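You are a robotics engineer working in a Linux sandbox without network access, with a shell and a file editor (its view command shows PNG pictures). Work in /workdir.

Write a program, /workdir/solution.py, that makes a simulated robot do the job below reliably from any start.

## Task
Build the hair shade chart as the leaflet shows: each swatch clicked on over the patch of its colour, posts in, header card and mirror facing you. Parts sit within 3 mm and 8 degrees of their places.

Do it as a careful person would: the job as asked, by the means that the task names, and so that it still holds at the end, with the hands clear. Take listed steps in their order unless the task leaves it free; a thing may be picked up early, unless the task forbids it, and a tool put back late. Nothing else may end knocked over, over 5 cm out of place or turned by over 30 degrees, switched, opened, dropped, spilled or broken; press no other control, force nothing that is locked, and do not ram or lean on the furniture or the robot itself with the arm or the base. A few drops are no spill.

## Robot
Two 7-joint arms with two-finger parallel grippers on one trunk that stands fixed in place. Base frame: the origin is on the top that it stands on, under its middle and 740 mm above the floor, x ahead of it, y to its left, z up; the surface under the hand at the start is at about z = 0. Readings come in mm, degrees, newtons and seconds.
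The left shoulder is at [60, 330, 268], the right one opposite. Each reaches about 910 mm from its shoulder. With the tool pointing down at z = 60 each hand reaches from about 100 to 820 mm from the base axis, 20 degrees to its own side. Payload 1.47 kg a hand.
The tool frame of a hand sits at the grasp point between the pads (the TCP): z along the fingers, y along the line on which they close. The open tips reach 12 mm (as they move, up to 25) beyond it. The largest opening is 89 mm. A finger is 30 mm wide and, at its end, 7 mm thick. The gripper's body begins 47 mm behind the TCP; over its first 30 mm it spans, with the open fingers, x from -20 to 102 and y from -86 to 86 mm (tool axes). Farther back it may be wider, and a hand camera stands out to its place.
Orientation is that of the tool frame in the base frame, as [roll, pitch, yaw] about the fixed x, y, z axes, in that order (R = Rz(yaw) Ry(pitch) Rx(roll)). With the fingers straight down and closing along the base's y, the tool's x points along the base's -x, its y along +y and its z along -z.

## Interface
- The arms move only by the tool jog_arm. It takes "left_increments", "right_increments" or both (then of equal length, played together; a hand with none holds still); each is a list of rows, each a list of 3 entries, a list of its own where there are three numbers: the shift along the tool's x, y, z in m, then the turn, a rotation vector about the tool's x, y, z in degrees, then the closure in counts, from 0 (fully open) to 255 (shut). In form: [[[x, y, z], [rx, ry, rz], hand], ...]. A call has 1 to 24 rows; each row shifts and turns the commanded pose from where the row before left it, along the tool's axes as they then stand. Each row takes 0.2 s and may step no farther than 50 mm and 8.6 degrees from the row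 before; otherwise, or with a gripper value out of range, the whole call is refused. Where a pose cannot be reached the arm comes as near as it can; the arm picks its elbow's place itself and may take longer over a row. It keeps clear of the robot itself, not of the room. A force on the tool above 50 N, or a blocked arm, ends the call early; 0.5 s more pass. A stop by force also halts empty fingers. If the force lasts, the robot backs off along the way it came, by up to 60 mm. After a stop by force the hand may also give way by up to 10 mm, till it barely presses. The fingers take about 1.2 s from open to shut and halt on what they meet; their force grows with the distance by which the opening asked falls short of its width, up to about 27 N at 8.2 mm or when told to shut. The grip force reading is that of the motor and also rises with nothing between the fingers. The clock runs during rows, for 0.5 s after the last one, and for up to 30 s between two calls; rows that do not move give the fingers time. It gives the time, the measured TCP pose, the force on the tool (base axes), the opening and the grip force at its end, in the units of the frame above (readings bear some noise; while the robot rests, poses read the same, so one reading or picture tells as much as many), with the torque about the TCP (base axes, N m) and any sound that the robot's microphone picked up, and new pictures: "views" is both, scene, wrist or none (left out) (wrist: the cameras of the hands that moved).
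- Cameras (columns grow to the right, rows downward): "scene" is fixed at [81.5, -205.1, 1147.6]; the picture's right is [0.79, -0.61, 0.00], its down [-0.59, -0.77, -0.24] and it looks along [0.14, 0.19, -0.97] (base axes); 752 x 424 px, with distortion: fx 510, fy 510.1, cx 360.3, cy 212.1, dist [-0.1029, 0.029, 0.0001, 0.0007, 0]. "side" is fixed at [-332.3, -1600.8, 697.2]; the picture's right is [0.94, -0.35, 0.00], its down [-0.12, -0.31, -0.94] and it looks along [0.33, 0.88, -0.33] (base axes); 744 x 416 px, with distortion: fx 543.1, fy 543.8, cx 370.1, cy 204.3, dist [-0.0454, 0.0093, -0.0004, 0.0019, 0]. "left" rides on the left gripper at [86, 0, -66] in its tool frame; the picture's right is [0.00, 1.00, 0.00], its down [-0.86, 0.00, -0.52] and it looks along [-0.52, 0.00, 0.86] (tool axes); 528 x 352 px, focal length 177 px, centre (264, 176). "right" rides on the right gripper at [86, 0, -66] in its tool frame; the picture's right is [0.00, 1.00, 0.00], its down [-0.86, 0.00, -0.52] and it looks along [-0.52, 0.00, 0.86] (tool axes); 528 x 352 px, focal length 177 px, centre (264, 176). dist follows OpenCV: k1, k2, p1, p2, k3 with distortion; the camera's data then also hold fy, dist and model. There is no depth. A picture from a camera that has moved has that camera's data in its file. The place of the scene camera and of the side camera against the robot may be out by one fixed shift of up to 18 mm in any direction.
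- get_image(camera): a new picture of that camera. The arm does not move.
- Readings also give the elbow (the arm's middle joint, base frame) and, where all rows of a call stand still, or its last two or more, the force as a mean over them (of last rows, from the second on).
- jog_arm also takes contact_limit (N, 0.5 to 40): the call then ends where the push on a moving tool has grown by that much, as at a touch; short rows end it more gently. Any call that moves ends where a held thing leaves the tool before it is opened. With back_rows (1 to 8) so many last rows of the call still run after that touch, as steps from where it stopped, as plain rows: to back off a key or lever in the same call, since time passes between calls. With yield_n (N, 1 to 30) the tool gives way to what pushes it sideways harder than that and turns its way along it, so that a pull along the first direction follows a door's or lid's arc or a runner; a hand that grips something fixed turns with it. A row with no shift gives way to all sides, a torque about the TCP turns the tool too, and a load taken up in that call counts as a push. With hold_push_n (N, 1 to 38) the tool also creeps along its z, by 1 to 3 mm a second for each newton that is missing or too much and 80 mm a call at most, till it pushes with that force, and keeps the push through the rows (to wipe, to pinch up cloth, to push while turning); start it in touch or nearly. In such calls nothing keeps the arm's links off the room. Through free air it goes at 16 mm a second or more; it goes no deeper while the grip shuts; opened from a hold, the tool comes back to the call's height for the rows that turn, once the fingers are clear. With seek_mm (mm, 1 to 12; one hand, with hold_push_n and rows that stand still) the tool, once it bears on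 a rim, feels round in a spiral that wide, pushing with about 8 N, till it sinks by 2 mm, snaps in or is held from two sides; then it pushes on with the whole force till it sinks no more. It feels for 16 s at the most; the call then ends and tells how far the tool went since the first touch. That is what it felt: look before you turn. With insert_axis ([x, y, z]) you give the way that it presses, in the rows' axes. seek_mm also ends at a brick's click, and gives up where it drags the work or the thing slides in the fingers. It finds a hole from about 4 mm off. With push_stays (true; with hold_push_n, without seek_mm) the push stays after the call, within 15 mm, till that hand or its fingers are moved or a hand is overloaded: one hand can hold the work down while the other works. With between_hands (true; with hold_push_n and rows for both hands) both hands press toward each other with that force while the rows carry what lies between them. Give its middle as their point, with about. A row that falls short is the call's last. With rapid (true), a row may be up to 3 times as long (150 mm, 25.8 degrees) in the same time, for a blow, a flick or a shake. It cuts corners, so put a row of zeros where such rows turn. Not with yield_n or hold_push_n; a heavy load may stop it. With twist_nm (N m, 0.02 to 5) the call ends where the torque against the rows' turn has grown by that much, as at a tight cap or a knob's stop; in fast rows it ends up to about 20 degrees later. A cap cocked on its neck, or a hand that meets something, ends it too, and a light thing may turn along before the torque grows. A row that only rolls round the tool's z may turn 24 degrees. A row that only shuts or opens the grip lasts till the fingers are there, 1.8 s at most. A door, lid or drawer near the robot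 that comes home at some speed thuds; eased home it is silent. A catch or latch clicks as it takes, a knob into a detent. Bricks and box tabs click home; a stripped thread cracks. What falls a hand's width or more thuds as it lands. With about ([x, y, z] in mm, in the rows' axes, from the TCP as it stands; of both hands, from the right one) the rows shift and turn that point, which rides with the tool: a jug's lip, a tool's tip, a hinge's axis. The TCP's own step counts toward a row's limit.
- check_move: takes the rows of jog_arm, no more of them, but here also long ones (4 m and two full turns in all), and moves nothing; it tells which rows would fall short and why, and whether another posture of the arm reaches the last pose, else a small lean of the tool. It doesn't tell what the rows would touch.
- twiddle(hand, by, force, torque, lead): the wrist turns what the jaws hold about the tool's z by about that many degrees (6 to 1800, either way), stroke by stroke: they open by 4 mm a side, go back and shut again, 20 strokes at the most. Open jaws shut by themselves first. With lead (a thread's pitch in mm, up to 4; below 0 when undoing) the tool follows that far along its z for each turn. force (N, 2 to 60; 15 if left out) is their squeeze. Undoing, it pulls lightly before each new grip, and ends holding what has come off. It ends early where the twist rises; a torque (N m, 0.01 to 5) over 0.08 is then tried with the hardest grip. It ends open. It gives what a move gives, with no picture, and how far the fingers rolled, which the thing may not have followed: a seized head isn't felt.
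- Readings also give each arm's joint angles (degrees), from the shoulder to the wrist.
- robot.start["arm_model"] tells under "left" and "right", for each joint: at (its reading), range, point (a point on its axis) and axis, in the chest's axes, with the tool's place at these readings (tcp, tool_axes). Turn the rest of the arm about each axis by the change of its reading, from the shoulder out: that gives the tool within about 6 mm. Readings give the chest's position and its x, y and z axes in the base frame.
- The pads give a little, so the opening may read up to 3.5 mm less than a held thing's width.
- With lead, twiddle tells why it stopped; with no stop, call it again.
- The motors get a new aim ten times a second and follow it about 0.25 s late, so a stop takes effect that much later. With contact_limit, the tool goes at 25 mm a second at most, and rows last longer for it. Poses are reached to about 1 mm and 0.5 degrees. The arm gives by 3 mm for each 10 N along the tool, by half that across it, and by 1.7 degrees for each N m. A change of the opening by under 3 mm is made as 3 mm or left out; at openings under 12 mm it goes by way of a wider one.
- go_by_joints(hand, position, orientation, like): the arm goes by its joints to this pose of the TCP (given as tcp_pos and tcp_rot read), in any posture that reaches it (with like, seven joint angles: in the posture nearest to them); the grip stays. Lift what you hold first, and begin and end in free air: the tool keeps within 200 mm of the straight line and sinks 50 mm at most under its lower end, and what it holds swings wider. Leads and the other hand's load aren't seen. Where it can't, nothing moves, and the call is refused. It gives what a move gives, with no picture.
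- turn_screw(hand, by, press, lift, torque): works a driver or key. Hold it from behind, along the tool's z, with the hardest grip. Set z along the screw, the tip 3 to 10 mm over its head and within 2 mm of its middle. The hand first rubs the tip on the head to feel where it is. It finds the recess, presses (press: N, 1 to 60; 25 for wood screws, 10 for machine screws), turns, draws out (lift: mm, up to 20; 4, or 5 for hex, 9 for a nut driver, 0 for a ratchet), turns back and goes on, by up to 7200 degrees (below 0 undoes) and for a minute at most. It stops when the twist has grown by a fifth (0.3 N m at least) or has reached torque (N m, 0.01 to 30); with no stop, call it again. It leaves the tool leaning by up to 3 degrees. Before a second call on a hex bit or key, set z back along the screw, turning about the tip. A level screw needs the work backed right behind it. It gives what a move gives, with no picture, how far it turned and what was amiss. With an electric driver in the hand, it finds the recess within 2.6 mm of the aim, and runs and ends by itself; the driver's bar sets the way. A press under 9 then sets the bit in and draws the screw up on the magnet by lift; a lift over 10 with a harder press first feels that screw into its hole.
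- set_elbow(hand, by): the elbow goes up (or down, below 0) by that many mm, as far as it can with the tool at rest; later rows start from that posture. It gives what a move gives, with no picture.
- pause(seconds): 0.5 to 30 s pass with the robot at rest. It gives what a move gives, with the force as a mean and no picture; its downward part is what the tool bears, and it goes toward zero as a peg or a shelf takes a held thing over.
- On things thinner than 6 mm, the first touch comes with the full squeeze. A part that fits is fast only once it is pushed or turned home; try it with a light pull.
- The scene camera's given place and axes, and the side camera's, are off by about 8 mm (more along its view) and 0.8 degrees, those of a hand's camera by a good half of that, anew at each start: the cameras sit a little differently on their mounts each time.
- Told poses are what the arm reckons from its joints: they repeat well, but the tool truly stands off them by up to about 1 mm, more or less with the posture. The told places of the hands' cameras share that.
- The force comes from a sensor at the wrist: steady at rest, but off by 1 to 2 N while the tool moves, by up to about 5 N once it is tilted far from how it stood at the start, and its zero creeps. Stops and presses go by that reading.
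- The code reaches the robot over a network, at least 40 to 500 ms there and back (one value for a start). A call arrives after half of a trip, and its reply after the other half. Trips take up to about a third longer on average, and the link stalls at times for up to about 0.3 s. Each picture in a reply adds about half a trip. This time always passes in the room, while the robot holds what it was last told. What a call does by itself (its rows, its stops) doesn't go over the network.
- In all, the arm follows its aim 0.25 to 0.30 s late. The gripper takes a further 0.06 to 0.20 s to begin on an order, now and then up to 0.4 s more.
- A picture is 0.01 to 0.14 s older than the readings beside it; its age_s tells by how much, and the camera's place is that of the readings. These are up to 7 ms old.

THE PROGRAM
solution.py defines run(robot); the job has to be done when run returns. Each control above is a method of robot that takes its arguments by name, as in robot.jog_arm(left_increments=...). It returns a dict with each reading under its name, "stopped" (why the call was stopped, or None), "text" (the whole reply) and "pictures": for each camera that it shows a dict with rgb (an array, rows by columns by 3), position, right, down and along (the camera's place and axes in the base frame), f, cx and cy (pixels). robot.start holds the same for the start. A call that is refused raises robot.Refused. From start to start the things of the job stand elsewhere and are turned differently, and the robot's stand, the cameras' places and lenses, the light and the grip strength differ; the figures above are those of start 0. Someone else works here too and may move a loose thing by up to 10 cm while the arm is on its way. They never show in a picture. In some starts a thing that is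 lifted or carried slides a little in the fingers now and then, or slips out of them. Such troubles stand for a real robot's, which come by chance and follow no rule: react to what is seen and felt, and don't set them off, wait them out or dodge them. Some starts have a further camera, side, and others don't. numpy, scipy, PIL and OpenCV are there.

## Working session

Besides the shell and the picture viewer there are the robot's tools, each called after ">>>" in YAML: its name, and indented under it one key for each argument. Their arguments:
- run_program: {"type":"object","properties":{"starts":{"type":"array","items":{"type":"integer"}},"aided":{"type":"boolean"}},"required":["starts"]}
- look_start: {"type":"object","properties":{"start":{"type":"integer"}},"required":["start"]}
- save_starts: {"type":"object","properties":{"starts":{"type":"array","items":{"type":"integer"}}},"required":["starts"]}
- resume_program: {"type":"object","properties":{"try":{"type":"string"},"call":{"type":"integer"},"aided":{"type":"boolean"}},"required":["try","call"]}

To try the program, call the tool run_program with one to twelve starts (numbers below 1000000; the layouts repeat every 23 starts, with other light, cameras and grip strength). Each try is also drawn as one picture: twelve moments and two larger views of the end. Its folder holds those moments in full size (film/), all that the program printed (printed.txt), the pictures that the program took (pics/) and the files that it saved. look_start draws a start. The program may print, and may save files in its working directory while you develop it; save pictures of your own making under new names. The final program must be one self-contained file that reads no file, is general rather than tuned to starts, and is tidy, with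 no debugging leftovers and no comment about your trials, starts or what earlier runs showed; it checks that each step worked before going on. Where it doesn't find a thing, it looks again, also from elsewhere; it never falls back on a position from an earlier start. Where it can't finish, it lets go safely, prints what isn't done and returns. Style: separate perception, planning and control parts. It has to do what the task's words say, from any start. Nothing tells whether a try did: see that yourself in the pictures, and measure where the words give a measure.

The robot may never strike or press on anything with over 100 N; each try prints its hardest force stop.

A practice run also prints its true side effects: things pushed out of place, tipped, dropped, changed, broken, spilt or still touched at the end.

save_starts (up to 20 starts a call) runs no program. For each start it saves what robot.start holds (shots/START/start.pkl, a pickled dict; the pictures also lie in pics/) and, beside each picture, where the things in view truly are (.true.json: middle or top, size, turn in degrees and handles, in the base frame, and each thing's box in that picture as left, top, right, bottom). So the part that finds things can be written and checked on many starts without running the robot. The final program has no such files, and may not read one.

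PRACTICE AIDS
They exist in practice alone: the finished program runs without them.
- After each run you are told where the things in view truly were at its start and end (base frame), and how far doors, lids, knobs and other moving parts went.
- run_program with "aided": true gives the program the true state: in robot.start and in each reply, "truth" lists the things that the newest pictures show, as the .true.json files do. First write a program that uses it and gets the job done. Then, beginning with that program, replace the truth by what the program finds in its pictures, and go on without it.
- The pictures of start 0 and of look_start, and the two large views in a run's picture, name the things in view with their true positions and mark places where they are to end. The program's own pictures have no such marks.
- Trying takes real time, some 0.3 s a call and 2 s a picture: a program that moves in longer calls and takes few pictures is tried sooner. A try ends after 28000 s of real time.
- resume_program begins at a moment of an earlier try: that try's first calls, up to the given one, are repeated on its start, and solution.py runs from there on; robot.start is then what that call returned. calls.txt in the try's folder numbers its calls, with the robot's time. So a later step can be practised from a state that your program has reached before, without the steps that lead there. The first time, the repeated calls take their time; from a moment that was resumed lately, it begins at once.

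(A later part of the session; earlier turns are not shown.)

```bash
cd /workdir && wc -l src/*.py && cat src/a_head.py src/b_shapes.py
```

```text
   168 src/a_head.py
    95 src/b_shapes.py
   151 src/c_picture.py
   141 src/c_search.py
    92 src/d_world.py
   187 src/d_xfind.py
   110 src/e_planning.py
   157 src/f_planner.py
   253 src/g_grips.py
   151 src/h_control.py
   195 src/i_lookout.py
   277 src/j_job.py
  1977 total
"""Assemble the hair shade chart with a two-armed robot.

The order is the leaflet's: back row of swatches, front row, the two posts, the
header card, the mirror.  The file has five parts: geometry, shapes, perception,
planning and control, with the job itself at the end.

Lengths are in mm and angles in degrees.  A pose is a 4 x 4 matrix.  The frames
of the board and of its parts have x to the right, y to the back and z up, with
the origin on the underside.
"""
from contextlib import suppress
from dataclasses import dataclass, replace
from operator import itemgetter

import cv2
import numpy as np
from scipy.optimize import linear_sum_assignment
from scipy.sparse.csgraph import dijkstra
from scipy.spatial import ConvexHull
from scipy.spatial.distance import cdist
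from scipy.spatial.transform import Rotation

# =============================================================================
# Geometry
# =============================================================================


def shift(x=0.0, y=0.0, z=0.0):
    pose = np.eye(4)
    pose[:3, 3] = x, y, z
    return pose


def twist(step):
    """The pose for a shift (first three) and a rotation vector (last three)."""
    pose = shift(*step[:3])
    pose[:3, :3] = cv2.Rodrigues(np.radians(np.array(step[3:], float)))[0]
    return pose


def untwist(pose):
    return np.r_[pose[:3, 3], Rotation.from_matrix(pose[:3, :3]).as_rotvec(degrees=True)]


def turn(x=0.0, y=0.0, z=0.0):
    return twist([0, 0, 0, x, y, z])


def flat(x, y, yaw):
    return twist([x, y, 0, 0, 0, yaw])


def inverse(pose):
    back = np.eye(4)
    back[:3, :3] = pose[:3, :3].T
    back[:3, 3] = -pose[:3, :3].T @ pose[:3, 3]
    return back


def carry(pose, points):
    return np.asarray(points, float) @ pose[:3, :3].T + pose[:3, 3]


def heading(pose):
    return np.degrees(np.arctan2(pose[1, 0], pose[0, 0]))


def apart(first, second):
    """Distance and angle between two poses."""
    step = untwist(inverse(first) @ second)
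    return np.linalg.norm(step[:3]), np.linalg.norm(step[3:])


def unit(vectors):
    return vectors / (np.linalg.norm(vectors, axis=-1, keepdims=True) + 1e-12)


def grid(*axes):
    """All combinations of the axes' values, one in each row."""
    return np.stack(np.meshgrid(*axes, indexing='ij'), -1).reshape(-1, len(axes)).astype(float)


def circle(radius, count):
    angles = np.linspace(0, 2 * np.pi, count, endpoint=False)
    return radius * np.c_[np.cos(angles), np.sin(angles)]


def block(xs, ys, zs):
    """Corners of a box; a single number stands for a size about zero."""
    return grid(*[(-side / 2, side / 2) if np.isscalar(side) else side for side in (xs, ys, zs)])


class Piece:
    """A convex body.

    Its edges show in a picture as 'outline' (against the background only), as
    'creases' (wherever they face the camera), as 'top' (those of the upper
    face), as 'bottom' (those of the lower face, from below) or not at all (None).
    """

    def __init__(self, corners, shows='outline'):
        self.corners, self.shows = np.asarray(corners, float), shows
        self.low, self.high = self.corners.min(0), self.corners.max(0)
        hull = ConvexHull(self.corners)
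        self.planes = hull.equations[np.unique(hull.equations.round(5) + 0.0, axis=0, return_index=True)[1]]
        self.edges = []
        for face, neighbours in enumerate(hull.neighbors):
            for opposite, other in enumerate(neighbours):
                normals = hull.equations[[face, other], :3]
                if face < other and normals[0] @ normals[1] < 0.9999:
                    self.edges.append((self.corners[np.delete(hull.simplices[face], opposite)], normals))

    def entry(self, origin, rays):
        """How far along each ray it enters the piece; infinite for a miss."""
        slope = rays @ self.planes[:, :3].T
        reach = -(self.planes[:, :3] @ origin + self.planes[:, 3]) / np.where(slope == 0, 1e-12, slope)
        enters = np.where(slope < 0, reach, 0).max(-1)
        leaves = np.where(slope >= 0, reach, np.inf).min(-1)
        return np.where(enters < leaves, enters, np.inf)

    def gap(self, points):
        """The distance of points from the piece: exact for a box, else a lower bound."""
        by_faces = (points @ self.planes[:, :3].T + self.planes[:, 3]).max(-1)
        by_box = np.linalg.norm(points - points.clip(self.low, self.high), axis=-1)
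        return np.where(by_faces > 0, np.maximum(by_faces, by_box), by_faces)


class Solid:
    """A rigid shape made of convex pieces, with sample points along its edges."""

    def __init__(self, *pieces, spacing=2.0):
        self.pieces = pieces
        self.corners = np.concatenate([piece.corners for piece in pieces])
        self.low, self.high = self.corners.min(0), self.corners.max(0)
        self.middle = (self.low + self.high) / 2
        self.radius = np.linalg.norm(self.corners - self.middle, axis=1).max()
        samples = []
        for piece in pieces:
            for (start, end), normals in piece.edges if piece.shows else ():
                length = np.linalg.norm(end - start)
                if piece.shows == 'bottom':
                    normals = normals[normals[:, 2] < -0.99].repeat(2, 0)
                if length < 2 or not len(normals) or (piece.shows == 'top' and normals[:, 2].max() < 0.99):
                    continue
                count = max(1, int(length / spacing) - 1)
                for share in np.arange(1, count + 1) / (count + 1):
                    samples.append(np.r_[start + share * (end - start), (end - start) / length,
                                         normals.ravel(), piece.shows == 'outline'])
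        self.samples = np.array(samples).reshape(-1, 13)

    def entry(self, origin, rays):
        return np.min([piece.entry(origin, rays) for piece in self.pieces], 0)

    def gap(self, points):
        return np.min([piece.gap(points) for piece in self.pieces], 0)

    def seen_edges(self, eye):
        """Points and directions of the edges that show from a place in the solid's frame."""
        points, along = self.samples[:, :3], self.samples[:, 3:6]
        first, second, outline = self.samples[:, 6:9], self.samples[:, 9:12], self.samples[:, 12] > 0
        sight = unit(eye - points)
        front = np.stack([(first * sight).sum(1), (second * sight).sum(1)])
        shown = (front.max(0) > 0.05) & (~outline | (front.min(0) < 0))
        points, along, outline = points[shown], along[shown], outline[shown]
        beside = points + np.where(outline, 1.0, 0.2)[:, None] * unit(first + second)[shown]
        depth = self.entry(eye, beside - eye)
        free = np.where(outline, np.isinf(depth), depth > 0.995)
        return points[free], along[free]


# =============================================================================
# Shapes
# =============================================================================

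BOARD_TOP = 18.0
SOCKET_FLOOR = 6.0
PEG_HEIGHT = 8.0
PEGS = [(x, y) for y in (38, -54) for x in (-100, -46, 8, 62)]  # back row first, left to right
PATCHES = [(x, y - 30) for x, y in PEGS]
POST_SOCKETS = [(-112, 100), (112, 100)]
MIRROR_SOCKET = (113.3, -27)
POST_HEIGHT = 104.0
GROOVE_FLOOR = 35.5
DISC = shift(0, 9.7, 67) @ turn(x=-28)  # the mirror's disc in the mirror's frame


def mark(centre, width, depth, level):
    """A rectangle drawn on a level face."""
    return Piece(block(width, depth, (level - 1, level + 0.05)) + [*centre, 0], 'top')


def hair():
    sections = ((-13, 8, 4), (-30, 11.5, 6), (-43, 10, 5), (-58, 5.5, 3))
    return Piece([(x * wide, y, 8 + z * high) for y, wide, high in sections for x, z in circle(1, 8)], None)


def disc():
    return Piece(carry(DISC, [(x, y, z) for y in (-3, 3) for x, z in circle(29, 36)]))


SWATCH = Solid(Piece(block(26, 26, (0, 18)), 'creases'), mark((0, 0), 21.6, 21.6, 18),
               Piece(block(26, (-62, -13), (0, 3)), 'top'), hair(),
               Piece(block(26, (-62, -13), (0, 1)), 'bottom'), Piece(block(8.4, 14.4, (-0.05, 1)), 'bottom'))
FOOT = Piece(block(29.6, 29.6, (0, 12)), 'creases')
POST = Solid(FOOT, Piece(block(20, (-8, -3), (10, POST_HEIGHT))),
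             Piece(block(20, (3, 8), (10, POST_HEIGHT))), Piece(block(6, 7, (10, POST_HEIGHT)), None))
MIRROR = Solid(FOOT, Piece(block(14, 9, (10, 45))), disc())
CARD = Solid(Piece(block(216, 5, (0, 85)), 'creases'), spacing=4)
RACK = Solid(Piece(block(232, 28, (0, 16))), Piece(block(276, 24, (0, 2))), spacing=4)
LEAFLET = Solid(Piece([(x, y, z) for x in (-210, 210) for y, z in ((0, 5.5), (150, 265), (3, 0), (153, 262))]),
                Piece([(x, y, z) for x in (-210, 210) for y, z in ((10, 0), (150, 250), (193, 0))], None), spacing=8)
SLAB, EARS = Piece(block(276, 250, (0, BOARD_TOP)), 'top'), Piece(block(320, 24, (0, 3)), None)
BOARD = Solid(SLAB, EARS, *[mark(patch, 42, 22, BOARD_TOP) for patch in PATCHES],
              *[mark(socket, 33, 33, BOARD_TOP) for socket in POST_SOCKETS + [MIRROR_SOCKET]],
              *[Piece(block(8, 14, (BOARD_TOP, BOARD_TOP + PEG_HEIGHT)) + [*peg, 0], None) for peg in PEGS],
              spacing=4)
PART_COUNTS = {SWATCH: len(PEGS), POST: len(POST_SOCKETS), MIRROR: 1}

# The right arm stretched upright, from its foot: link, two ends and radius of each capsule.
ARM_CAPSULES = (
    (0, (0, 0, 0), (0, 0, 0), 64), (0, (-70, 0, 20), (-70, 0, 20), 25), (0, (0, 0, 50), (0, 0, 210), 50),
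    (1, (0, -5, 268), (0, -5, 268), 52),
    (2, (0, 72, 268), (0, 60, 340), 50), (2, (0, 35, 380), (0, 0, 430), 50),
    (3, (15, 0, 470), (52, 30, 561), 52),
    (4, (52, -15, 561), (52, -60, 561), 55), (4, (0, -55, 630), (-25, 0, 700), 46),
    (5, (-25, 0, 750), (-25, -50, 850), 42), (5, (-25, -50, 903), (-25, -50, 903), 42),
    (6, (-25, 10, 903), (-105, 0, 900), 45), (6, (-101, 0, 945), (-101, 0, 980), 42))
# The camera mast between the arms: foot, bracket, pole and head.
MAST_CAPSULES = (((0, 0, 15), (0, 0, 15), 48), ((-110, 0, 85), (25, 0, 80), 33),
                 ((-20, 0, 120), (-165, 0, 700), 30), ((-140, 0, 760), (-150, 0, 880), 80))


def beads(start, end, radius):
    """Spheres (x, y, z, radius) that fill a capsule."""
    count = int(np.ceil(np.linalg.norm(np.subtract(end, start)) / max(radius, 6))) + 1
    return np.c_[np.linspace(start, end, count), np.full(count, radius)]


def finger_tip(opening):
    """How far the fingers reach beyond the TCP."""
    return np.interp(opening, (0, 16, 26, 37, 54, 72, 89), (24.5, 25.5, 25.4, 24.7, 22.5, 18.4, 12.7))


def hand_spheres(opening):
    """Spheres (x, y, z, radius) that fill the hand, in the tool frame."""
    tip, half, knuckle = finger_tip(opening), opening / 2, 52 + 0.26 * opening
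    side = [beads((-15, y, tip - 1), (15, y, tip - 1), 1) for y in (half + 1, half + 6)]
    side += [beads((x, half + 3.5, tip - 6), (x, half + 3.5, tip - 14), 3.5) for x in (-12.5, 0, 12.5)]
    side += [beads((x, half + 5.5, tip - 22), (x, half + 5.5, tip - 44), 5.5) for x in (-10.5, 10.5)]
    side += [beads((0, half + 14, tip - 46), (0, knuckle, tip - 77), 12),
             beads((0, knuckle - 6, tip - 90), (0, 40, -100), 12),
             np.array([(0, 30, -69, 24), (0, 22, -105, 32)])]
    side = np.concatenate(side)
    middle = [(0, 0, -69, 24), (0, 0, -140, 44), (-42, 0, -99, 26), (93, 0, -78, 26), (72, 0, -100, 16), (50, 0, -118, 16)]
    return np.concatenate([side, side * [1, -1, 1, 1], middle])


def hand_pieces(opening):
    """Corners of the convex pieces of the hand that its own camera sees, in the tool frame."""
    tip, half, knuckle = finger_tip(opening), opening / 2, 52 + 0.26 * opening
    side = [block(32, (half, half + 7), (tip - 17, tip)), block(32, (half, half + 12), (tip - 50, tip - 17)),
            np.r_[block(28, (half + 2, half + 24), (tip - 50, tip - 38)), block(28, (14, knuckle + 14), (-70, -58))]]
    return side + [corners * [1, -1, 1] for corners in side] + [block(50, 112, (-80, -45))]
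```

```bash
cd /workdir && cat src/c_picture.py src/c_search.py src/d_world.py
```

```text
# =============================================================================
# Perception
# =============================================================================

LOOK_AXES = np.array([(1 / 3, 1, 0), (1 / 3, -1, -1), (1 / 3, 0, 1)], np.float32)


def look_of(rgb):
    """Lightness and two tints (red and blue against green), all as logarithms."""
    return np.log(np.asarray(rgb, np.float32) + 8) @ LOOK_AXES


def blur(image, width):
    """A wide Gaussian blur, done on a smaller copy."""
    small = cv2.resize(image, None, fx=0.25, fy=0.25, interpolation=cv2.INTER_AREA)
    return cv2.resize(cv2.GaussianBlur(small, (0, 0), width / 4), image.shape[1::-1])


def grow(mask, pixels):
    """A mask made wider, or narrower for a negative number."""
    kernel = cv2.getStructuringElement(cv2.MORPH_ELLIPSE, (2 * abs(pixels) + 1,) * 2)
    return (cv2.dilate if pixels > 0 else cv2.erode)(mask.astype(np.uint8), kernel) > 0


def blocked(eye, rays, spheres):
    """Which of the unit rays from an eye meet one of the spheres that lie around it."""
    spheres = spheres[np.linalg.norm(spheres[:, :3] - eye, axis=1) > spheres[:, 3]]
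    offsets = spheres[:, :3] - eye
    return (rays @ offsets.T > np.sqrt((offsets ** 2).sum(1) - spheres[:, 3] ** 2)).any(-1)


class Picture:
    """A picture with its camera, and with the parts of the robot that were in its way."""

    def __init__(self, shot, side, spheres, hand, error):
        self.side, self.spheres, self.hand = side, spheres, hand
        self.lens = np.array([(shot['f'], 0, shot['cx'] - 0.5), (0, shot.get('fy', shot['f']), shot['cy'] - 0.5),
                              (0, 0, 1)])
        self.rgb = np.asarray(shot['rgb'], np.float32)
        if 'dist' in shot:
            self.rgb = cv2.undistort(self.rgb, self.lens, np.array(shot['dist'], float))
        self.size = np.array(self.rgb.shape[1::-1])
        self.look = look_of(cv2.GaussianBlur(self.rgb, (0, 0), 0.7))
        self.told = shift(*shot['position'])
        self.told[:3, :3] = Rotation.from_matrix(np.c_[shot['right'], shot['down'], shot['along']]).as_matrix()
        self.mount(error)

    def mount(self, error):
        """Correct the told place of the camera, and mask the robot."""
        self.pose = self.told @ error
        coarse = blocked(self.eye, unit(self.rays(4)), self.spheres).astype(np.uint8)
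        self.hidden = grow(cv2.resize(coarse, tuple(self.size)), 4) | grow(self.cover(self.hand), 2)
        self.tell_table()

    @property
    def eye(self):
        return self.pose[:3, 3]

    def rays(self, stride):
        """The lines of sight of every so many pixels, in the base frame."""
        columns, rows = [np.arange((stride - 1) / 2, size, stride) for size in self.size]
        pixels = np.dstack([*np.meshgrid(columns, rows), np.ones((len(rows), len(columns)))])
        return pixels @ (self.pose[:3, :3] @ np.linalg.inv(self.lens)).T

    def ground(self, stride):
        """Where those lines meet the table's plane."""
        rays = self.rays(stride)
        return self.eye[:2] - self.eye[2] * rays[..., :2] / np.minimum(rays[..., 2:], -1e-3)

    def pixels(self, seen):
        """Pixels of points that are given in the camera's frame."""
        return seen @ self.lens[:2].T / np.maximum(seen[..., 2:], 1.0)

    def project(self, points):
        return self.pixels(carry(inverse(self.pose), points))

    def sample(self, image, pixels, outside=0.0, method=cv2.INTER_LINEAR):
        """Values of an image at an array (rows, columns, 2) of pixels."""
        return cv2.remap(image, pixels.astype(np.float32), None, method, borderValue=[outside] * 3)

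    def shows(self, pixels, cover=False):
        """Which pixels lie inside the picture, hidden neither by the robot nor by a mask."""
        inside = ((pixels > 3) & (pixels < self.size - 4)).all(-1)
        column, row = np.moveaxis(pixels.clip(0, self.size - 1).round().astype(int), -1, 0)
        return inside & ~(self.hidden | cover)[row, column]

    def cover(self, pieces):
        """The mask of convex pieces that are given by their corners."""
        mask = np.zeros(self.rgb.shape[:2], np.uint8)
        for corners in pieces:
            seen = carry(inverse(self.pose), corners)
            front, behind = seen[seen[:, 2] > 10], seen[seen[:, 2] <= 10]
            if len(front):
                cuts = [near + (front - near) * (10 - near[2]) / (front[:, 2:] - near[2]) for near in behind]
                outline = cv2.convexHull((self.pixels(np.concatenate([front, *cuts])) * 8).astype(np.int32))
                cv2.fillConvexPoly(mask, outline, 1, shift=3)
        return mask > 0

    def silhouette(self, solid, pose):
        return self.cover([carry(pose, piece.corners) for piece in solid.pieces])

    def stand_out(self, bare, region, below, above):
        """Give each pixel a number from 0 (like a surface, of which some bare pixels are known) to 1 (something else).

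        The surface's look is followed through shade and glare over a region.  A
        pixel's look may fall below it or rise above it by so much.
        """
        usual = np.median(self.look[bare], 0)
        for _ in range(3):
            weight = bare.astype(np.float32)
            off = self.look - (blur(self.look * weight[..., None], 16) + 0.05 * usual) / (blur(weight, 16)[..., None] + 0.05)
            distance = np.linalg.norm(off / np.where(off > 0, above, below), axis=-1).astype(np.float32)
            bare = grow(cv2.GaussianBlur(distance, (0, 0), 1.5) < 1.0, -1) & region
        return (distance - 1.1).clip(0, 1)

    def tell_table(self):
        """Find the table, the least red of the large surfaces, and how foreign to it each pixel is."""
        smooth = cv2.GaussianBlur(self.look, (0, 0), 2)
        lit = ~self.hidden & grow(smooth[..., 0] > np.median(smooth[..., 0][~self.hidden]) - 0.9, -3)
        bare = grow(lit & (smooth[..., 1] < np.percentile(smooth[..., 1][lit], 3) + 0.04), -1)
        bare = bare if bare.any() else lit
        self.table = np.median(smooth[bare], 0)
        self.foreign = self.stand_out(bare, ~self.hidden, (0.6, 0.09, 0.08), (0.25, 0.045, 0.08))

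    def likeness(self, colour):
        """How much each pixel looks like a colour that is given against the table's, from 0 to 1."""
        tolerance = np.array([0.7, 0.1, 0.1]) + np.multiply([0, 0.3, 0.3], np.linalg.norm(colour[1:]))
        return np.exp(-(((self.look - self.table - colour) / tolerance) ** 2).sum(-1)).astype(np.float32)

    def unexplained(self, things):
        """How foreign each pixel is to the table, or to the board's top, and where the known things account for that."""
        pieces = [(thing, piece, carry(thing.pose, piece.corners)) for thing in things for piece in thing.solid.pieces]
        covered = grow(self.cover([corners for _, _, corners in pieces]), 2)
        top = self.cover([carry(thing.pose, SLAB.corners[1::2]) for thing, piece, _ in pieces if piece is SLAB])
        marked = self.cover([corners for _, piece, corners in pieces if piece not in (SLAB, EARS)])
        region = grow(top, -2) & ~grow(marked, 2) & ~self.hidden
        if region.sum() < 200:
            return self.foreign, covered
        bare = region & (np.abs(self.look - np.median(self.look[region], 0)) < (0.4, 0.06, 0.06)).all(-1)
        on_board = self.stand_out(bare, region, (0.6, 0.02, 0.06), (0.2, 0.06, 0.025))
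        return np.where(grow(top, -2), on_board, self.foreign), covered & ~region

    def table_points(self):
        """Places on the largest stretches of bare table."""
        bare = grow((self.foreign < 0.2) & ~self.hidden, -4)
        count, labels, stats, _ = cv2.connectedComponentsWithStats(bare.astype(np.uint8))
        areas = stats[:, cv2.CC_STAT_AREA] * (np.arange(count) > 0)
        ground = self.ground(1)[(areas > max(1500, 0.2 * areas.max()))[labels]]
        return ground[np.linalg.norm(ground - self.eye[:2], axis=1) < 1.6 * self.eye[2]]


# ---- fitting a solid's edges ------------------------------------------------

def find_edges(picture, seen, along, reach):
    """For edge points in a camera's frame: their normals, how far along these an edge lies, and its strength."""
    pixels = picture.pixels(seen)
    tangents = unit(picture.pixels(seen + 0.5 * along) - pixels)
    normals = tangents[:, ::-1] * [-1, 1]
    steps = np.arange(-reach - 1, reach + 1.01, 0.25)
    across = pixels[:, None] + steps[:, None] * normals[:, None]
    profiles = sum(picture.sample(picture.rgb, across + aside * tangents[:, None], method=cv2.INTER_CUBIC)
                   for aside in (-0.8, 0, 0.8)) / 3
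    slopes, steps = np.linalg.norm(profiles[:, 6:] - profiles[:, :-6], axis=2), steps[4:-4]
    before, middle, after = slopes[:, :-2], slopes[:, 1:-1], slopes[:, 2:]
    peaks = np.where((middle > before) & (middle >= after), middle, 0)
    best = np.arange(len(seen)), (np.sqrt(peaks) * np.exp(-0.7 * (steps / reach) ** 2)).argmax(1)
    between = (before - after)[best] / np.minimum((before - 2 * middle + after)[best], -1e-6)
    return normals, steps[best[1]] + between.clip(-1, 1) / 8, peaks[best]


def edge_errors(solid, picture, cover, placing, numbers, free, reach):
    """For the edges that show: how they move with the free numbers, how far off they are, and how strong."""
    pose = placing(numbers, picture)
    points, along = solid.seen_edges(inverse(pose)[:3, 3])
    shown = picture.shows(picture.pixels(carry(pose, points)), cover)
    if not shown.any():
        return np.zeros((0, len(free))), [], []
    points, seen = points[shown], carry(pose, points[shown])
    normals, miss, strength = find_edges(picture, seen, along[shown] @ pose[:3, :3].T, reach)
    nudged = [carry(placing(numbers + 0.01 * nudge, picture), points) for nudge in np.eye(len(numbers))[free]]
    return ((picture.pixels(np.array(nudged)) - picture.pixels(seen)) * normals).sum(-1).T / 0.01, miss, strength


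def fit_edges(solid, pictures, placing, spread, reaches, others=(), restarts=0):
    """Fit some numbers so that a solid's edges lie on those in the pictures.

    placing(numbers, picture) is the solid's pose in the picture's camera frame,
    spread tells how far each number may be from zero, and reaches how many pixels
    away edges are sought in each round.  Edges under the other things are left
    out.  Gives the numbers and the share of the edges that were met.
    """
    spread, chance = np.asarray(spread, float), np.random.default_rng(0)
    free = np.flatnonzero(spread)
    stiffness = spread[free] ** -2.0
    covers = [grow(picture.cover([carry(thing.pose, piece.corners) for thing in others for piece in thing.solid.pieces]), 3)
              for picture in pictures]

    def settle(numbers):
        for reach in reaches:
            errors = [edge_errors(solid, picture, cover, placing, numbers, free, reach) for picture, cover in zip(pictures, covers)]
            if sum(len(miss) for _, miss, _ in errors) < 12:
                return numbers, 0.0
            effect, miss, strength = map(np.concatenate, zip(*errors))
            step, clear = np.zeros(len(free)), strength > 9
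            for _ in range(6):
                weights = clear / (1 + ((miss - effect @ step) / max(0.4, reach / 4)) ** 2)
                step = np.linalg.solve(effect.T @ (effect * weights[:, None]) + np.diag(stiffness),
                                       effect.T @ (weights * miss) - stiffness * numbers[free])
            numbers[free] += step
        return numbers, (clear & (np.abs(miss - effect @ step) < 0.8)).mean()

    best = settle(np.zeros(len(spread)))
    for _ in range(restarts):
        if best[1] < 0.88:
            best = max(best, settle(chance.normal(best[0] * chance.uniform(0.5, 1), spread)), key=lambda fit: fit[1])
    return best


SLIDING = (8, 8, 0, 0, 0, 8)  # how a thing on a level face may be off: x, y, z and turns about them
ROUGH, FINE = (5, 4, 3, 2, 1.5, 1.5), (2.5, 2, 1.5, 1.5)


def refine(solid, pose, pictures, spread=SLIDING, reaches=ROUGH, frame=None, others=(), restarts=0):
    """A better pose, moved within a frame (else about the solid's middle), and the share of edges met."""
    frame = shift(*carry(pose, solid.middle)) if frame is None else frame
    within = inverse(frame) @ pose
    numbers, met = fit_edges(solid, pictures, lambda numbers, picture: inverse(picture.pose) @ frame @ twist(numbers) @ within,
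                             spread, reaches, others, restarts)
    return frame @ twist(numbers) @ within, met


# ---- searching the table ----------------------------------------------------

class Area:
    """The table, or the part of it around a place, with what the pictures say about the space above it.

    Lines of sight that meet a known thing or miss the table say nothing.
    """

    def __init__(self, world, pictures, known, cell, around=None, colour=None):
        low, high = (world.outline.min(0), world.outline.max(0)) if around is None else (around[:2] - 220, around[:2] + 220)
        self.cell, self.layers = cell, {}
        self.places = np.dstack(np.meshgrid(*[np.arange(start, end, cell) for start, end in zip(low, high)]))
        self.views = []
        for picture in pictures:
            ground = picture.ground(4)
            useful = (world.inside(ground) > 8) & (np.linalg.norm(ground - picture.eye[:2], axis=-1) < 2 * picture.eye[2])
            useful = cv2.resize(useful.astype(np.uint8), tuple(picture.size)) > 0
            foreign, covered = picture.unexplained(known) if colour is None else (picture.likeness(colour), False)
            foreign = cv2.GaussianBlur(foreign, (0, 0), 0.8)
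            useful &= ~picture.hidden & ~(covered & (foreign > 0.1))
            self.views.append((picture, np.dstack([foreign, useful]).astype(np.float32)))

    def at(self, points):
        """For an array of points: how foreign the pictures look on average, and in the picture where they look least so."""
        total, count, least = np.zeros((3, *points.shape[:2]), np.float32)
        least += 2
        for picture, image in self.views:
            foreign, useful = np.moveaxis(picture.sample(image, picture.project(points)), -1, 0)
            useful = useful > 0.9
            total, count = total + foreign * useful, count + useful
            least = np.where(useful, np.minimum(least, foreign), least)
        return (total + 0.03) / (count + 0.1), np.where(count > 0, least, 0.3)

    def layer(self, height):
        if height not in self.layers:
            self.layers[height] = self.at(np.dstack([self.places, np.full(self.places.shape[:2], height)]))
        return self.layers[height]

    def search(self, solid, heights, yaws, count, rest=np.eye(4)):
        """The likeliest poses of a solid that rests on the table: filled inside, bare around."""
        half = int((solid.radius + 6 * self.cell) / self.cell)
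        patch = grid(*[np.arange(-half, half + 1) * self.cell] * 2)[:, ::-1]
        rest = shift(*-carry(rest, solid.middle)[:2]) @ rest
        scores = np.zeros((len(yaws), *self.places.shape[:2]), np.float32)
        for height in heights:
            mean, least = self.layer(height)
            gaps = solid.gap(carry(inverse(rest), np.c_[patch, np.full(len(patch), height)]))
            gaps = gaps.reshape(2 * half + 1, -1).astype(np.float32) / self.cell
            for score, yaw in zip(scores, yaws):
                turned = cv2.warpAffine(gaps, cv2.getRotationMatrix2D((half, half), -yaw, 1), gaps.shape, borderValue=99)
                inside, around = (turned < 0.2).astype(np.float32), ((turned > 1) & (turned < 4)).astype(np.float32)
                score += cv2.filter2D(mean, -1, inside / inside.sum(), borderType=cv2.BORDER_CONSTANT) / len(heights)
                score -= cv2.filter2D(least, -1, around / around.sum(), borderType=cv2.BORDER_REPLICATE) / len(heights)
        found = []
        for _ in range(count):
            turn_index, row, column = np.unravel_index(scores.argmax(), scores.shape)
            found.append((scores[turn_index, row, column], flat(*self.places[row, column], yaws[turn_index]) @ rest))
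            scores[:, np.linalg.norm(self.places - self.places[row, column], axis=-1) < max(22, solid.radius / 2)] = -1
        return found


@dataclass(eq=False)
class Thing:
    name: str
    solid: Solid
    pose: np.ndarray
    colour: np.ndarray = None
    fitted: bool = False  # whether it sits in its place on the board
    clicked: bool = False  # whether it was heard to snap on

    @property
    def corners(self):
        return carry(self.pose, self.solid.corners)

    @property
    def fallen(self):
        """Whether it does anything but stand upright on the table."""
        return self.pose[2, 2] < 0.9999 or abs(self.pose[2, 3]) > 1

    def gap(self, points):
        return self.solid.gap(carry(inverse(self.pose), points))

    def hides(self, eye, points):
        """Which points lie behind the thing."""
        return self.solid.entry(carry(inverse(self.pose), eye), (points - eye) @ self.pose[:3, :3]) < 0.95


class World:
    """What is known of the table and of the things on it."""

    TALLEST = 290.0  # nothing on the table reaches higher

    def __init__(self):
        self.things, self.board = [], None
        self.floor = self.TALLEST  # the arms keep above this until the things are found
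        self.outline = np.zeros((0, 2))
        self.table_sides = self.walls = None

    def besides(self, *things):
        return [thing for thing in self.things if thing not in things]

    @property
    def large(self):
        return [thing for thing in self.things if thing.solid.high[2] > 40 and thing.solid.radius > 70]

    def hides(self, eye, points):
        """Which points lie behind a large thing."""
        return np.any([thing.hides(eye, points) for thing in self.large] + [np.zeros(len(points))], 0)

    def before(self, part, pictures):
        """The things, other than the board, that hide some of a part."""
        return [thing for thing in self.besides(part, self.board)
                if any(thing.hides(picture.eye, part.corners).any() for picture in pictures)]

    def occupied(self, points):
        """Which points lie inside the table or inside a thing."""
        return np.min([points[:, 2], *[thing.gap(points) for thing in self.things]], 0) < -1.5

    def missed_in(self, pictures):
        """The loose parts in whose places a picture shows bare table."""
        def gone(part, picture):
            inner = grow(picture.silhouette(part.solid, part.pose), -1) & ~picture.hidden
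            return inner.sum() > 60 and picture.foreign[inner].mean() < 0.3

        return [part for part in self.things
                if part.solid in PART_COUNTS and not part.fitted and any(gone(part, picture) for picture in pictures)]

    def widen(self, picture):
        """Add the bare table that a picture shows.  Walls may stand anywhere beyond it, except behind the robot."""
        points = np.r_[self.outline, picture.table_points(), block((-30, 150), 700, (0,))[:, :2]]
        self.outline = cv2.approxPolyDP(cv2.convexHull(points.astype(np.float32)), 4, True)[:, 0].astype(float)
        self.table_sides = ConvexHull(self.outline).equations
        self.walls = ConvexHull(np.r_[self.outline, [(-450, -560), (-450, 560)]]).equations

    def inside(self, places):
        """How far places lie inside the table's edge."""
        return -(places[..., :2] @ self.table_sides[:, :2].T + self.table_sides[:, 2]).max(-1)

    def gap(self, points, ignore=(), table=True):
        """The free distance around points; far things are left out."""
        gaps = -(points[:, :2] @ self.walls[:, :2].T + self.walls[:, 2]).max(1)
        if table:
            gaps = np.minimum(gaps, points[:, 2] - self.floor)
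        low = np.flatnonzero(points[:, 2] < self.TALLEST + 90)
        for thing in self.things:
            if thing not in ignore:
                local = carry(inverse(thing.pose), points[low])
                near = ((local > thing.solid.low - 90) & (local < thing.solid.high + 90)).all(1)
                if near.any():
                    gaps[low[near]] = np.minimum(gaps[low[near]], thing.solid.gap(local[near]))
        return gaps
```

```bash
cd /workdir && cat src/d_xfind.py
```

```text
# ---- finding the things ------------------------------------------------------

# For each kind of part: its name, the heights at which it is sought, and the turns that leave its outline much the same.
KINDS = {SWATCH: ('swatch', (8,), (0, 180)), POST: ('post', (30, 60, 90), (0, 45, 90, 135)),
         MIRROR: ('mirror', (6, 55, 70, 85), (0, 180))}
# How a part may come to lie, each time with its length along y.
LYING = {SWATCH: (np.eye(4), turn(y=90), turn(y=-90), turn(x=13) @ turn(y=180)),
         POST: (turn(x=94), turn(x=93) @ turn(z=90)),
         MIRROR: (turn(x=-83), turn(z=180) @ turn(x=118))}
# Patches of spots that have a part's colour; those of a swatch are its label and its hair.
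PAINTED = {SWATCH: (grid(np.linspace(-9, 9, 7), (-9, -6, 6, 9), [18]), grid((-4, 0, 4), np.linspace(-44, -22, 6), [12])),
           POST: (grid([0], (-4, 4), range(10, 100, 10)),),
           MIRROR: (grid((-3, 3), [0], range(6, 40, 6)),)}
PATCH_SPOTS = grid((-18, -15, 15, 18), np.linspace(-8, 8, 5), [BOARD_TOP])
PRINT_SPOTS = grid(np.linspace(-70, 70, 57), [-2.5], np.linspace(30, 76, 16))


def best_turn(solid, pose, pictures, turns, *settings, **options):
    """Refine a pose from several turns about the solid's middle; gives the best pose and its share of edges met."""
    middle = shift(*carry(pose, solid.middle))
    return max((refine(solid, middle @ turn(z=yaw) @ inverse(middle) @ pose, pictures, *settings, **options) for yaw in turns),
               key=lambda fit: fit[1])


def calibrate(board, pictures):
    """The mounting error of one hand's camera, the board's pose as it sees it, and the share of edges met."""
    numbers, met = fit_edges(BOARD, pictures, lambda numbers, picture:
                             inverse(picture.told @ twist(numbers[:6])) @ board @ flat(*numbers[6:]),
                             (4, 4, 4, 0.5, 0.5, 0.5, 8, 8, 3), (8, 6, *ROUGH))
    return twist(numbers[:6]), board @ flat(*numbers[6:]), met


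def find_board(world, pictures):
    """The board's rough pose; None if it does not show."""
    pose = Area(world, pictures, [], 8).search(BOARD, [10], range(0, 180, 5), 1)[0][1]
    own = max(([picture for picture in pictures if picture.side == side] for side in ('left', 'right')), key=len)
    poses = [refine(BOARD, pose @ turn(z=yaw), pictures, reaches=(8, 6, 4, 3))[0] for yaw in (0, 180)]
    _, pose, met = max((calibrate(pose, own) for pose in poses), key=lambda fit: fit[2])
    return pose if met > 0.7 else None


def find_large(world, pictures, solid, heights):
    """The pose of a large thing; None if it does not show."""
    pose = Area(world, pictures, world.things, 6).search(solid, heights, range(0, 360, 5), 1)[0][1]
    pose, met = best_turn(solid, pose, pictures, (0, 180), (20, 20, 0, 0, 0, 8), (10, 8, 6, *ROUGH), others=world.things)
    return pose if met > 0.5 else None


def find_card(rack, pictures):
    """The pose of the card that stands or leans in the rack; None if it does not show."""
    slot = rack @ shift(z=4)
    pose, met = max((refine(CARD, slot @ shift(y=aside) @ turn(x=lean), pictures, (4, 2, 0, 4, 0, 1), frame=slot)
                     for aside, lean in grid((-2, 2), (-6, -3, 0, 3, 6))), key=lambda fit: fit[1])
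    return max((pose, pose @ turn(z=180)), key=lambda pose: print_evidence(pose, pictures)) if met > 0.5 else None


def print_evidence(card, pictures):
    """Above zero if the face of the card that is at the front in a pose shows print, below if it is blank."""
    contrasts = []
    for picture in pictures:
        pixels = picture.project(carry(card, PRINT_SPOTS))
        shown = picture.shows(pixels)
        if shown.mean() > 0.7 and unit(carry(inverse(card), picture.eye) - CARD.middle)[1] < -0.4:
            contrasts.append(np.ptp(np.percentile(picture.sample(picture.look, pixels[shown][None])[0, :, 0], (10, 90))))
    return np.median(contrasts) - 0.3 if contrasts else 0.0


def find_parts(world, pictures, wanted, around=None):
    """Loose parts that are not yet known, at most so many of each solid, anywhere or around a place."""
    area, candidates, found = Area(world, pictures, world.things, 3, around), [], []
    for solid, count in wanted.items():
        name, heights, turns = KINDS[solid]
        for score, pose in area.search(solid, heights, range(0, 45 if solid is POST else 360, 15), count + 3):
            pose, met = best_turn(solid, pose, pictures, turns, (6, 6, 0, 0, 0, 15), ROUGH[2:], others=world.things)
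            if score > 0.55 and met > 0.6:
                candidates.append((score + 2 * met, Thing(name, solid, pose)))
    for _, part in sorted(candidates, key=lambda candidate: -candidate[0]):
        middle = carry(part.pose, part.solid.middle * [1, 1, 0.1])
        free = all(other.gap(middle) > 8 for other in found + world.things)
        if free and sum(other.solid is part.solid for other in found) < wanted[part.solid]:
            found.append(part)
    return found


def find_clutter(world, pictures):
    """Boxes, a little taller than a post, around whatever else stands on the table."""
    area = Area(world, pictures, world.things, 4)
    mean, least = area.layer(10)
    count, labels = cv2.connectedComponents(grow(grow((mean > 0.6) & (least > 0.4), -3), 3).astype(np.uint8))
    outlines = [cv2.convexHull(area.places[labels == label].astype(np.float32))[:, 0] for label in range(1, count)]
    return [Thing('clutter', Solid(Piece([(x, y, z) for x, y in outline for z in (0, POST_HEIGHT + 2)], None)), np.eye(4))
            for outline in outlines]


def colour_at(points, pictures):
    """The usual look of a patch of points, against that of the table."""
    looks = []
    for picture in sorted(pictures, key=lambda picture: np.linalg.norm(picture.eye - points[0])):
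        pixels = picture.project(points)
        if picture.shows(pixels).all():
            looks.append(np.median(picture.sample(picture.look, pixels[None])[0], 0) - picture.table)
    return np.median(looks[:7], 0) if looks else np.zeros(3)


def colour_of(solid, pose, pictures):
    return np.mean([colour_at(carry(pose, spots), pictures) for spots in PAINTED[solid]], 0)


def pair_colours(first, second):
    """For each of the first colours, the number of its match among the second."""
    first, second = [(colours - np.mean(colours, 0)) / np.std(colours, 0) * [0.6, 1, 1] for colours in (first, second)]
    return linear_sum_assignment(cdist(first, second, 'sqeuclidean'))[1]


def resting(solid, tilt):
    """The pose of a tilted solid that touches the table, with its middle over the origin."""
    return shift(*-carry(tilt, solid.middle)[:2], -carry(tilt, solid.corners)[:, 2].min()) @ tilt


def guess_poses(solid, area, tinted):
    """Poses in which a part may stand or lie, on the table, on the board or on other parts."""
    _, heights, turns = KINDS[solid]
    lying, poses = [resting(solid, tilt) for tilt in LYING[solid]], []
    for where, level in ((area, 0), (area, BOARD_TOP), (tinted, BOARD_TOP), (tinted, BOARD_TOP + 14)):
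        for _, pose in where.search(solid, [level + 11], range(0, 360, 10), 3, shift(z=level) @ lying[0]):
            poses += [pose @ inverse(lying[0]) @ turn(z=yaw) @ rest for rest in lying for yaw in (0, 180)]
        for _, pose in where.search(solid, np.add(heights, level), range(0, 360, 15), 1, shift(z=level)):
            poses += [pose @ turn(z=yaw) for yaw in turns]
    return poses


def find_stray(world, pictures, part, around):
    """The likeliest pose of a part that was moved or has fallen, and the share of its edges met."""
    solid, chance = part.solid, np.random.default_rng(len(pictures))
    area, tinted = Area(world, pictures, world.things, 3, around), Area(world, pictures, [], 3, around, part.colour)
    body = chance.uniform(solid.low, solid.high, (600, 3))
    body, middle = body[solid.gap(body) < 0], shift(*solid.middle)

    def judged(guess):
        pose, met = refine(solid, guess, pictures, (6, 6, 5, 8, 8, 12), ROUGH[1:], others=world.large)
        points = carry(pose, body)
        filled = area.at(points[None])[0].mean()
        paint = tinted.at(carry(pose, np.concatenate(PAINTED[solid]))[None])[0].mean()
        paint = paint if pose[2, 2] > -0.8 else 0.3 - paint  # upside down, the colour is hidden
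        return 2 * met + filled + 0.5 * paint - 3 * world.occupied(points).mean(), pose, met

    def improved(fit, tries):
        for _ in range(tries):
            nudge = middle @ twist(chance.normal(0, (4, 4, 4, 12, 12, 12))) @ inverse(middle)
            fit = max(fit, judged(fit[1] @ nudge), key=itemgetter(0))
        return fit

    fits = [judged(guess) for guess in [part.pose, *guess_poses(solid, area, tinted)]]
    for kept, tries in ((10, 4), (5, 8), (2, 20)):
        fits = [improved(fit, tries) for fit in sorted(fits, key=itemgetter(0))[-kept:]]
    _, pose, met = max(fits, key=itemgetter(0))
    if pose[2, 2] > 0.996 and abs(pose[2, 3]) < 3:
        pose = refine(solid, flat(*pose[:2, 3], heading(pose)), pictures, reaches=FINE, others=world.large)[0]
    return pose, met


def register(world, picture, *held):
    """Correct the place of a picture's camera by the board in it; gives the correction."""
    board = world.board.pose
    seen, _ = refine(BOARD, board, [picture], (1.5, 1.5, 0.3, 0.1, 0.1, 0.3), ROUGH[2:], board, [*world.besides(world.board), *held])
    correction = board @ inverse(seen)
    picture.pose = correction @ picture.pose
    return correction


def fit_in_hand(solid, pose, tool, pictures):
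    """The pose of a held part and the share of edges met.  Only two cameras can tell how it has slid."""
    pads = tool @ shift(z=15)
    if len(pictures) == 1:
        return refine(solid, pose, pictures, (1, 0.5, 0.1, 0.1, 0.1, 0.5), ROUGH[2:], pads)
    spread = (4, 1, 4, 5, 5, 4) if solid is MIRROR else (4, 0.5, 4, 0.5, 5, 1)  # a round rim can roll between the pads
    return refine(solid, pose, pictures, spread, ROUGH, pads, restarts=25)


def sits(world, part, pictures):
    """Whether registered pictures show a part where it was put.  One alone cannot tell its height."""
    spread = (2, 2, 2 if len(pictures) > 1 else 0.2, 1, 1, 2)
    pose, met = refine(part.solid, part.pose, pictures, spread, ROUGH[1:], part.pose, world.before(part, pictures))
    distance, angle = apart(pose, part.pose)
    return met > 0.4 and distance < 5 and angle < 8
```

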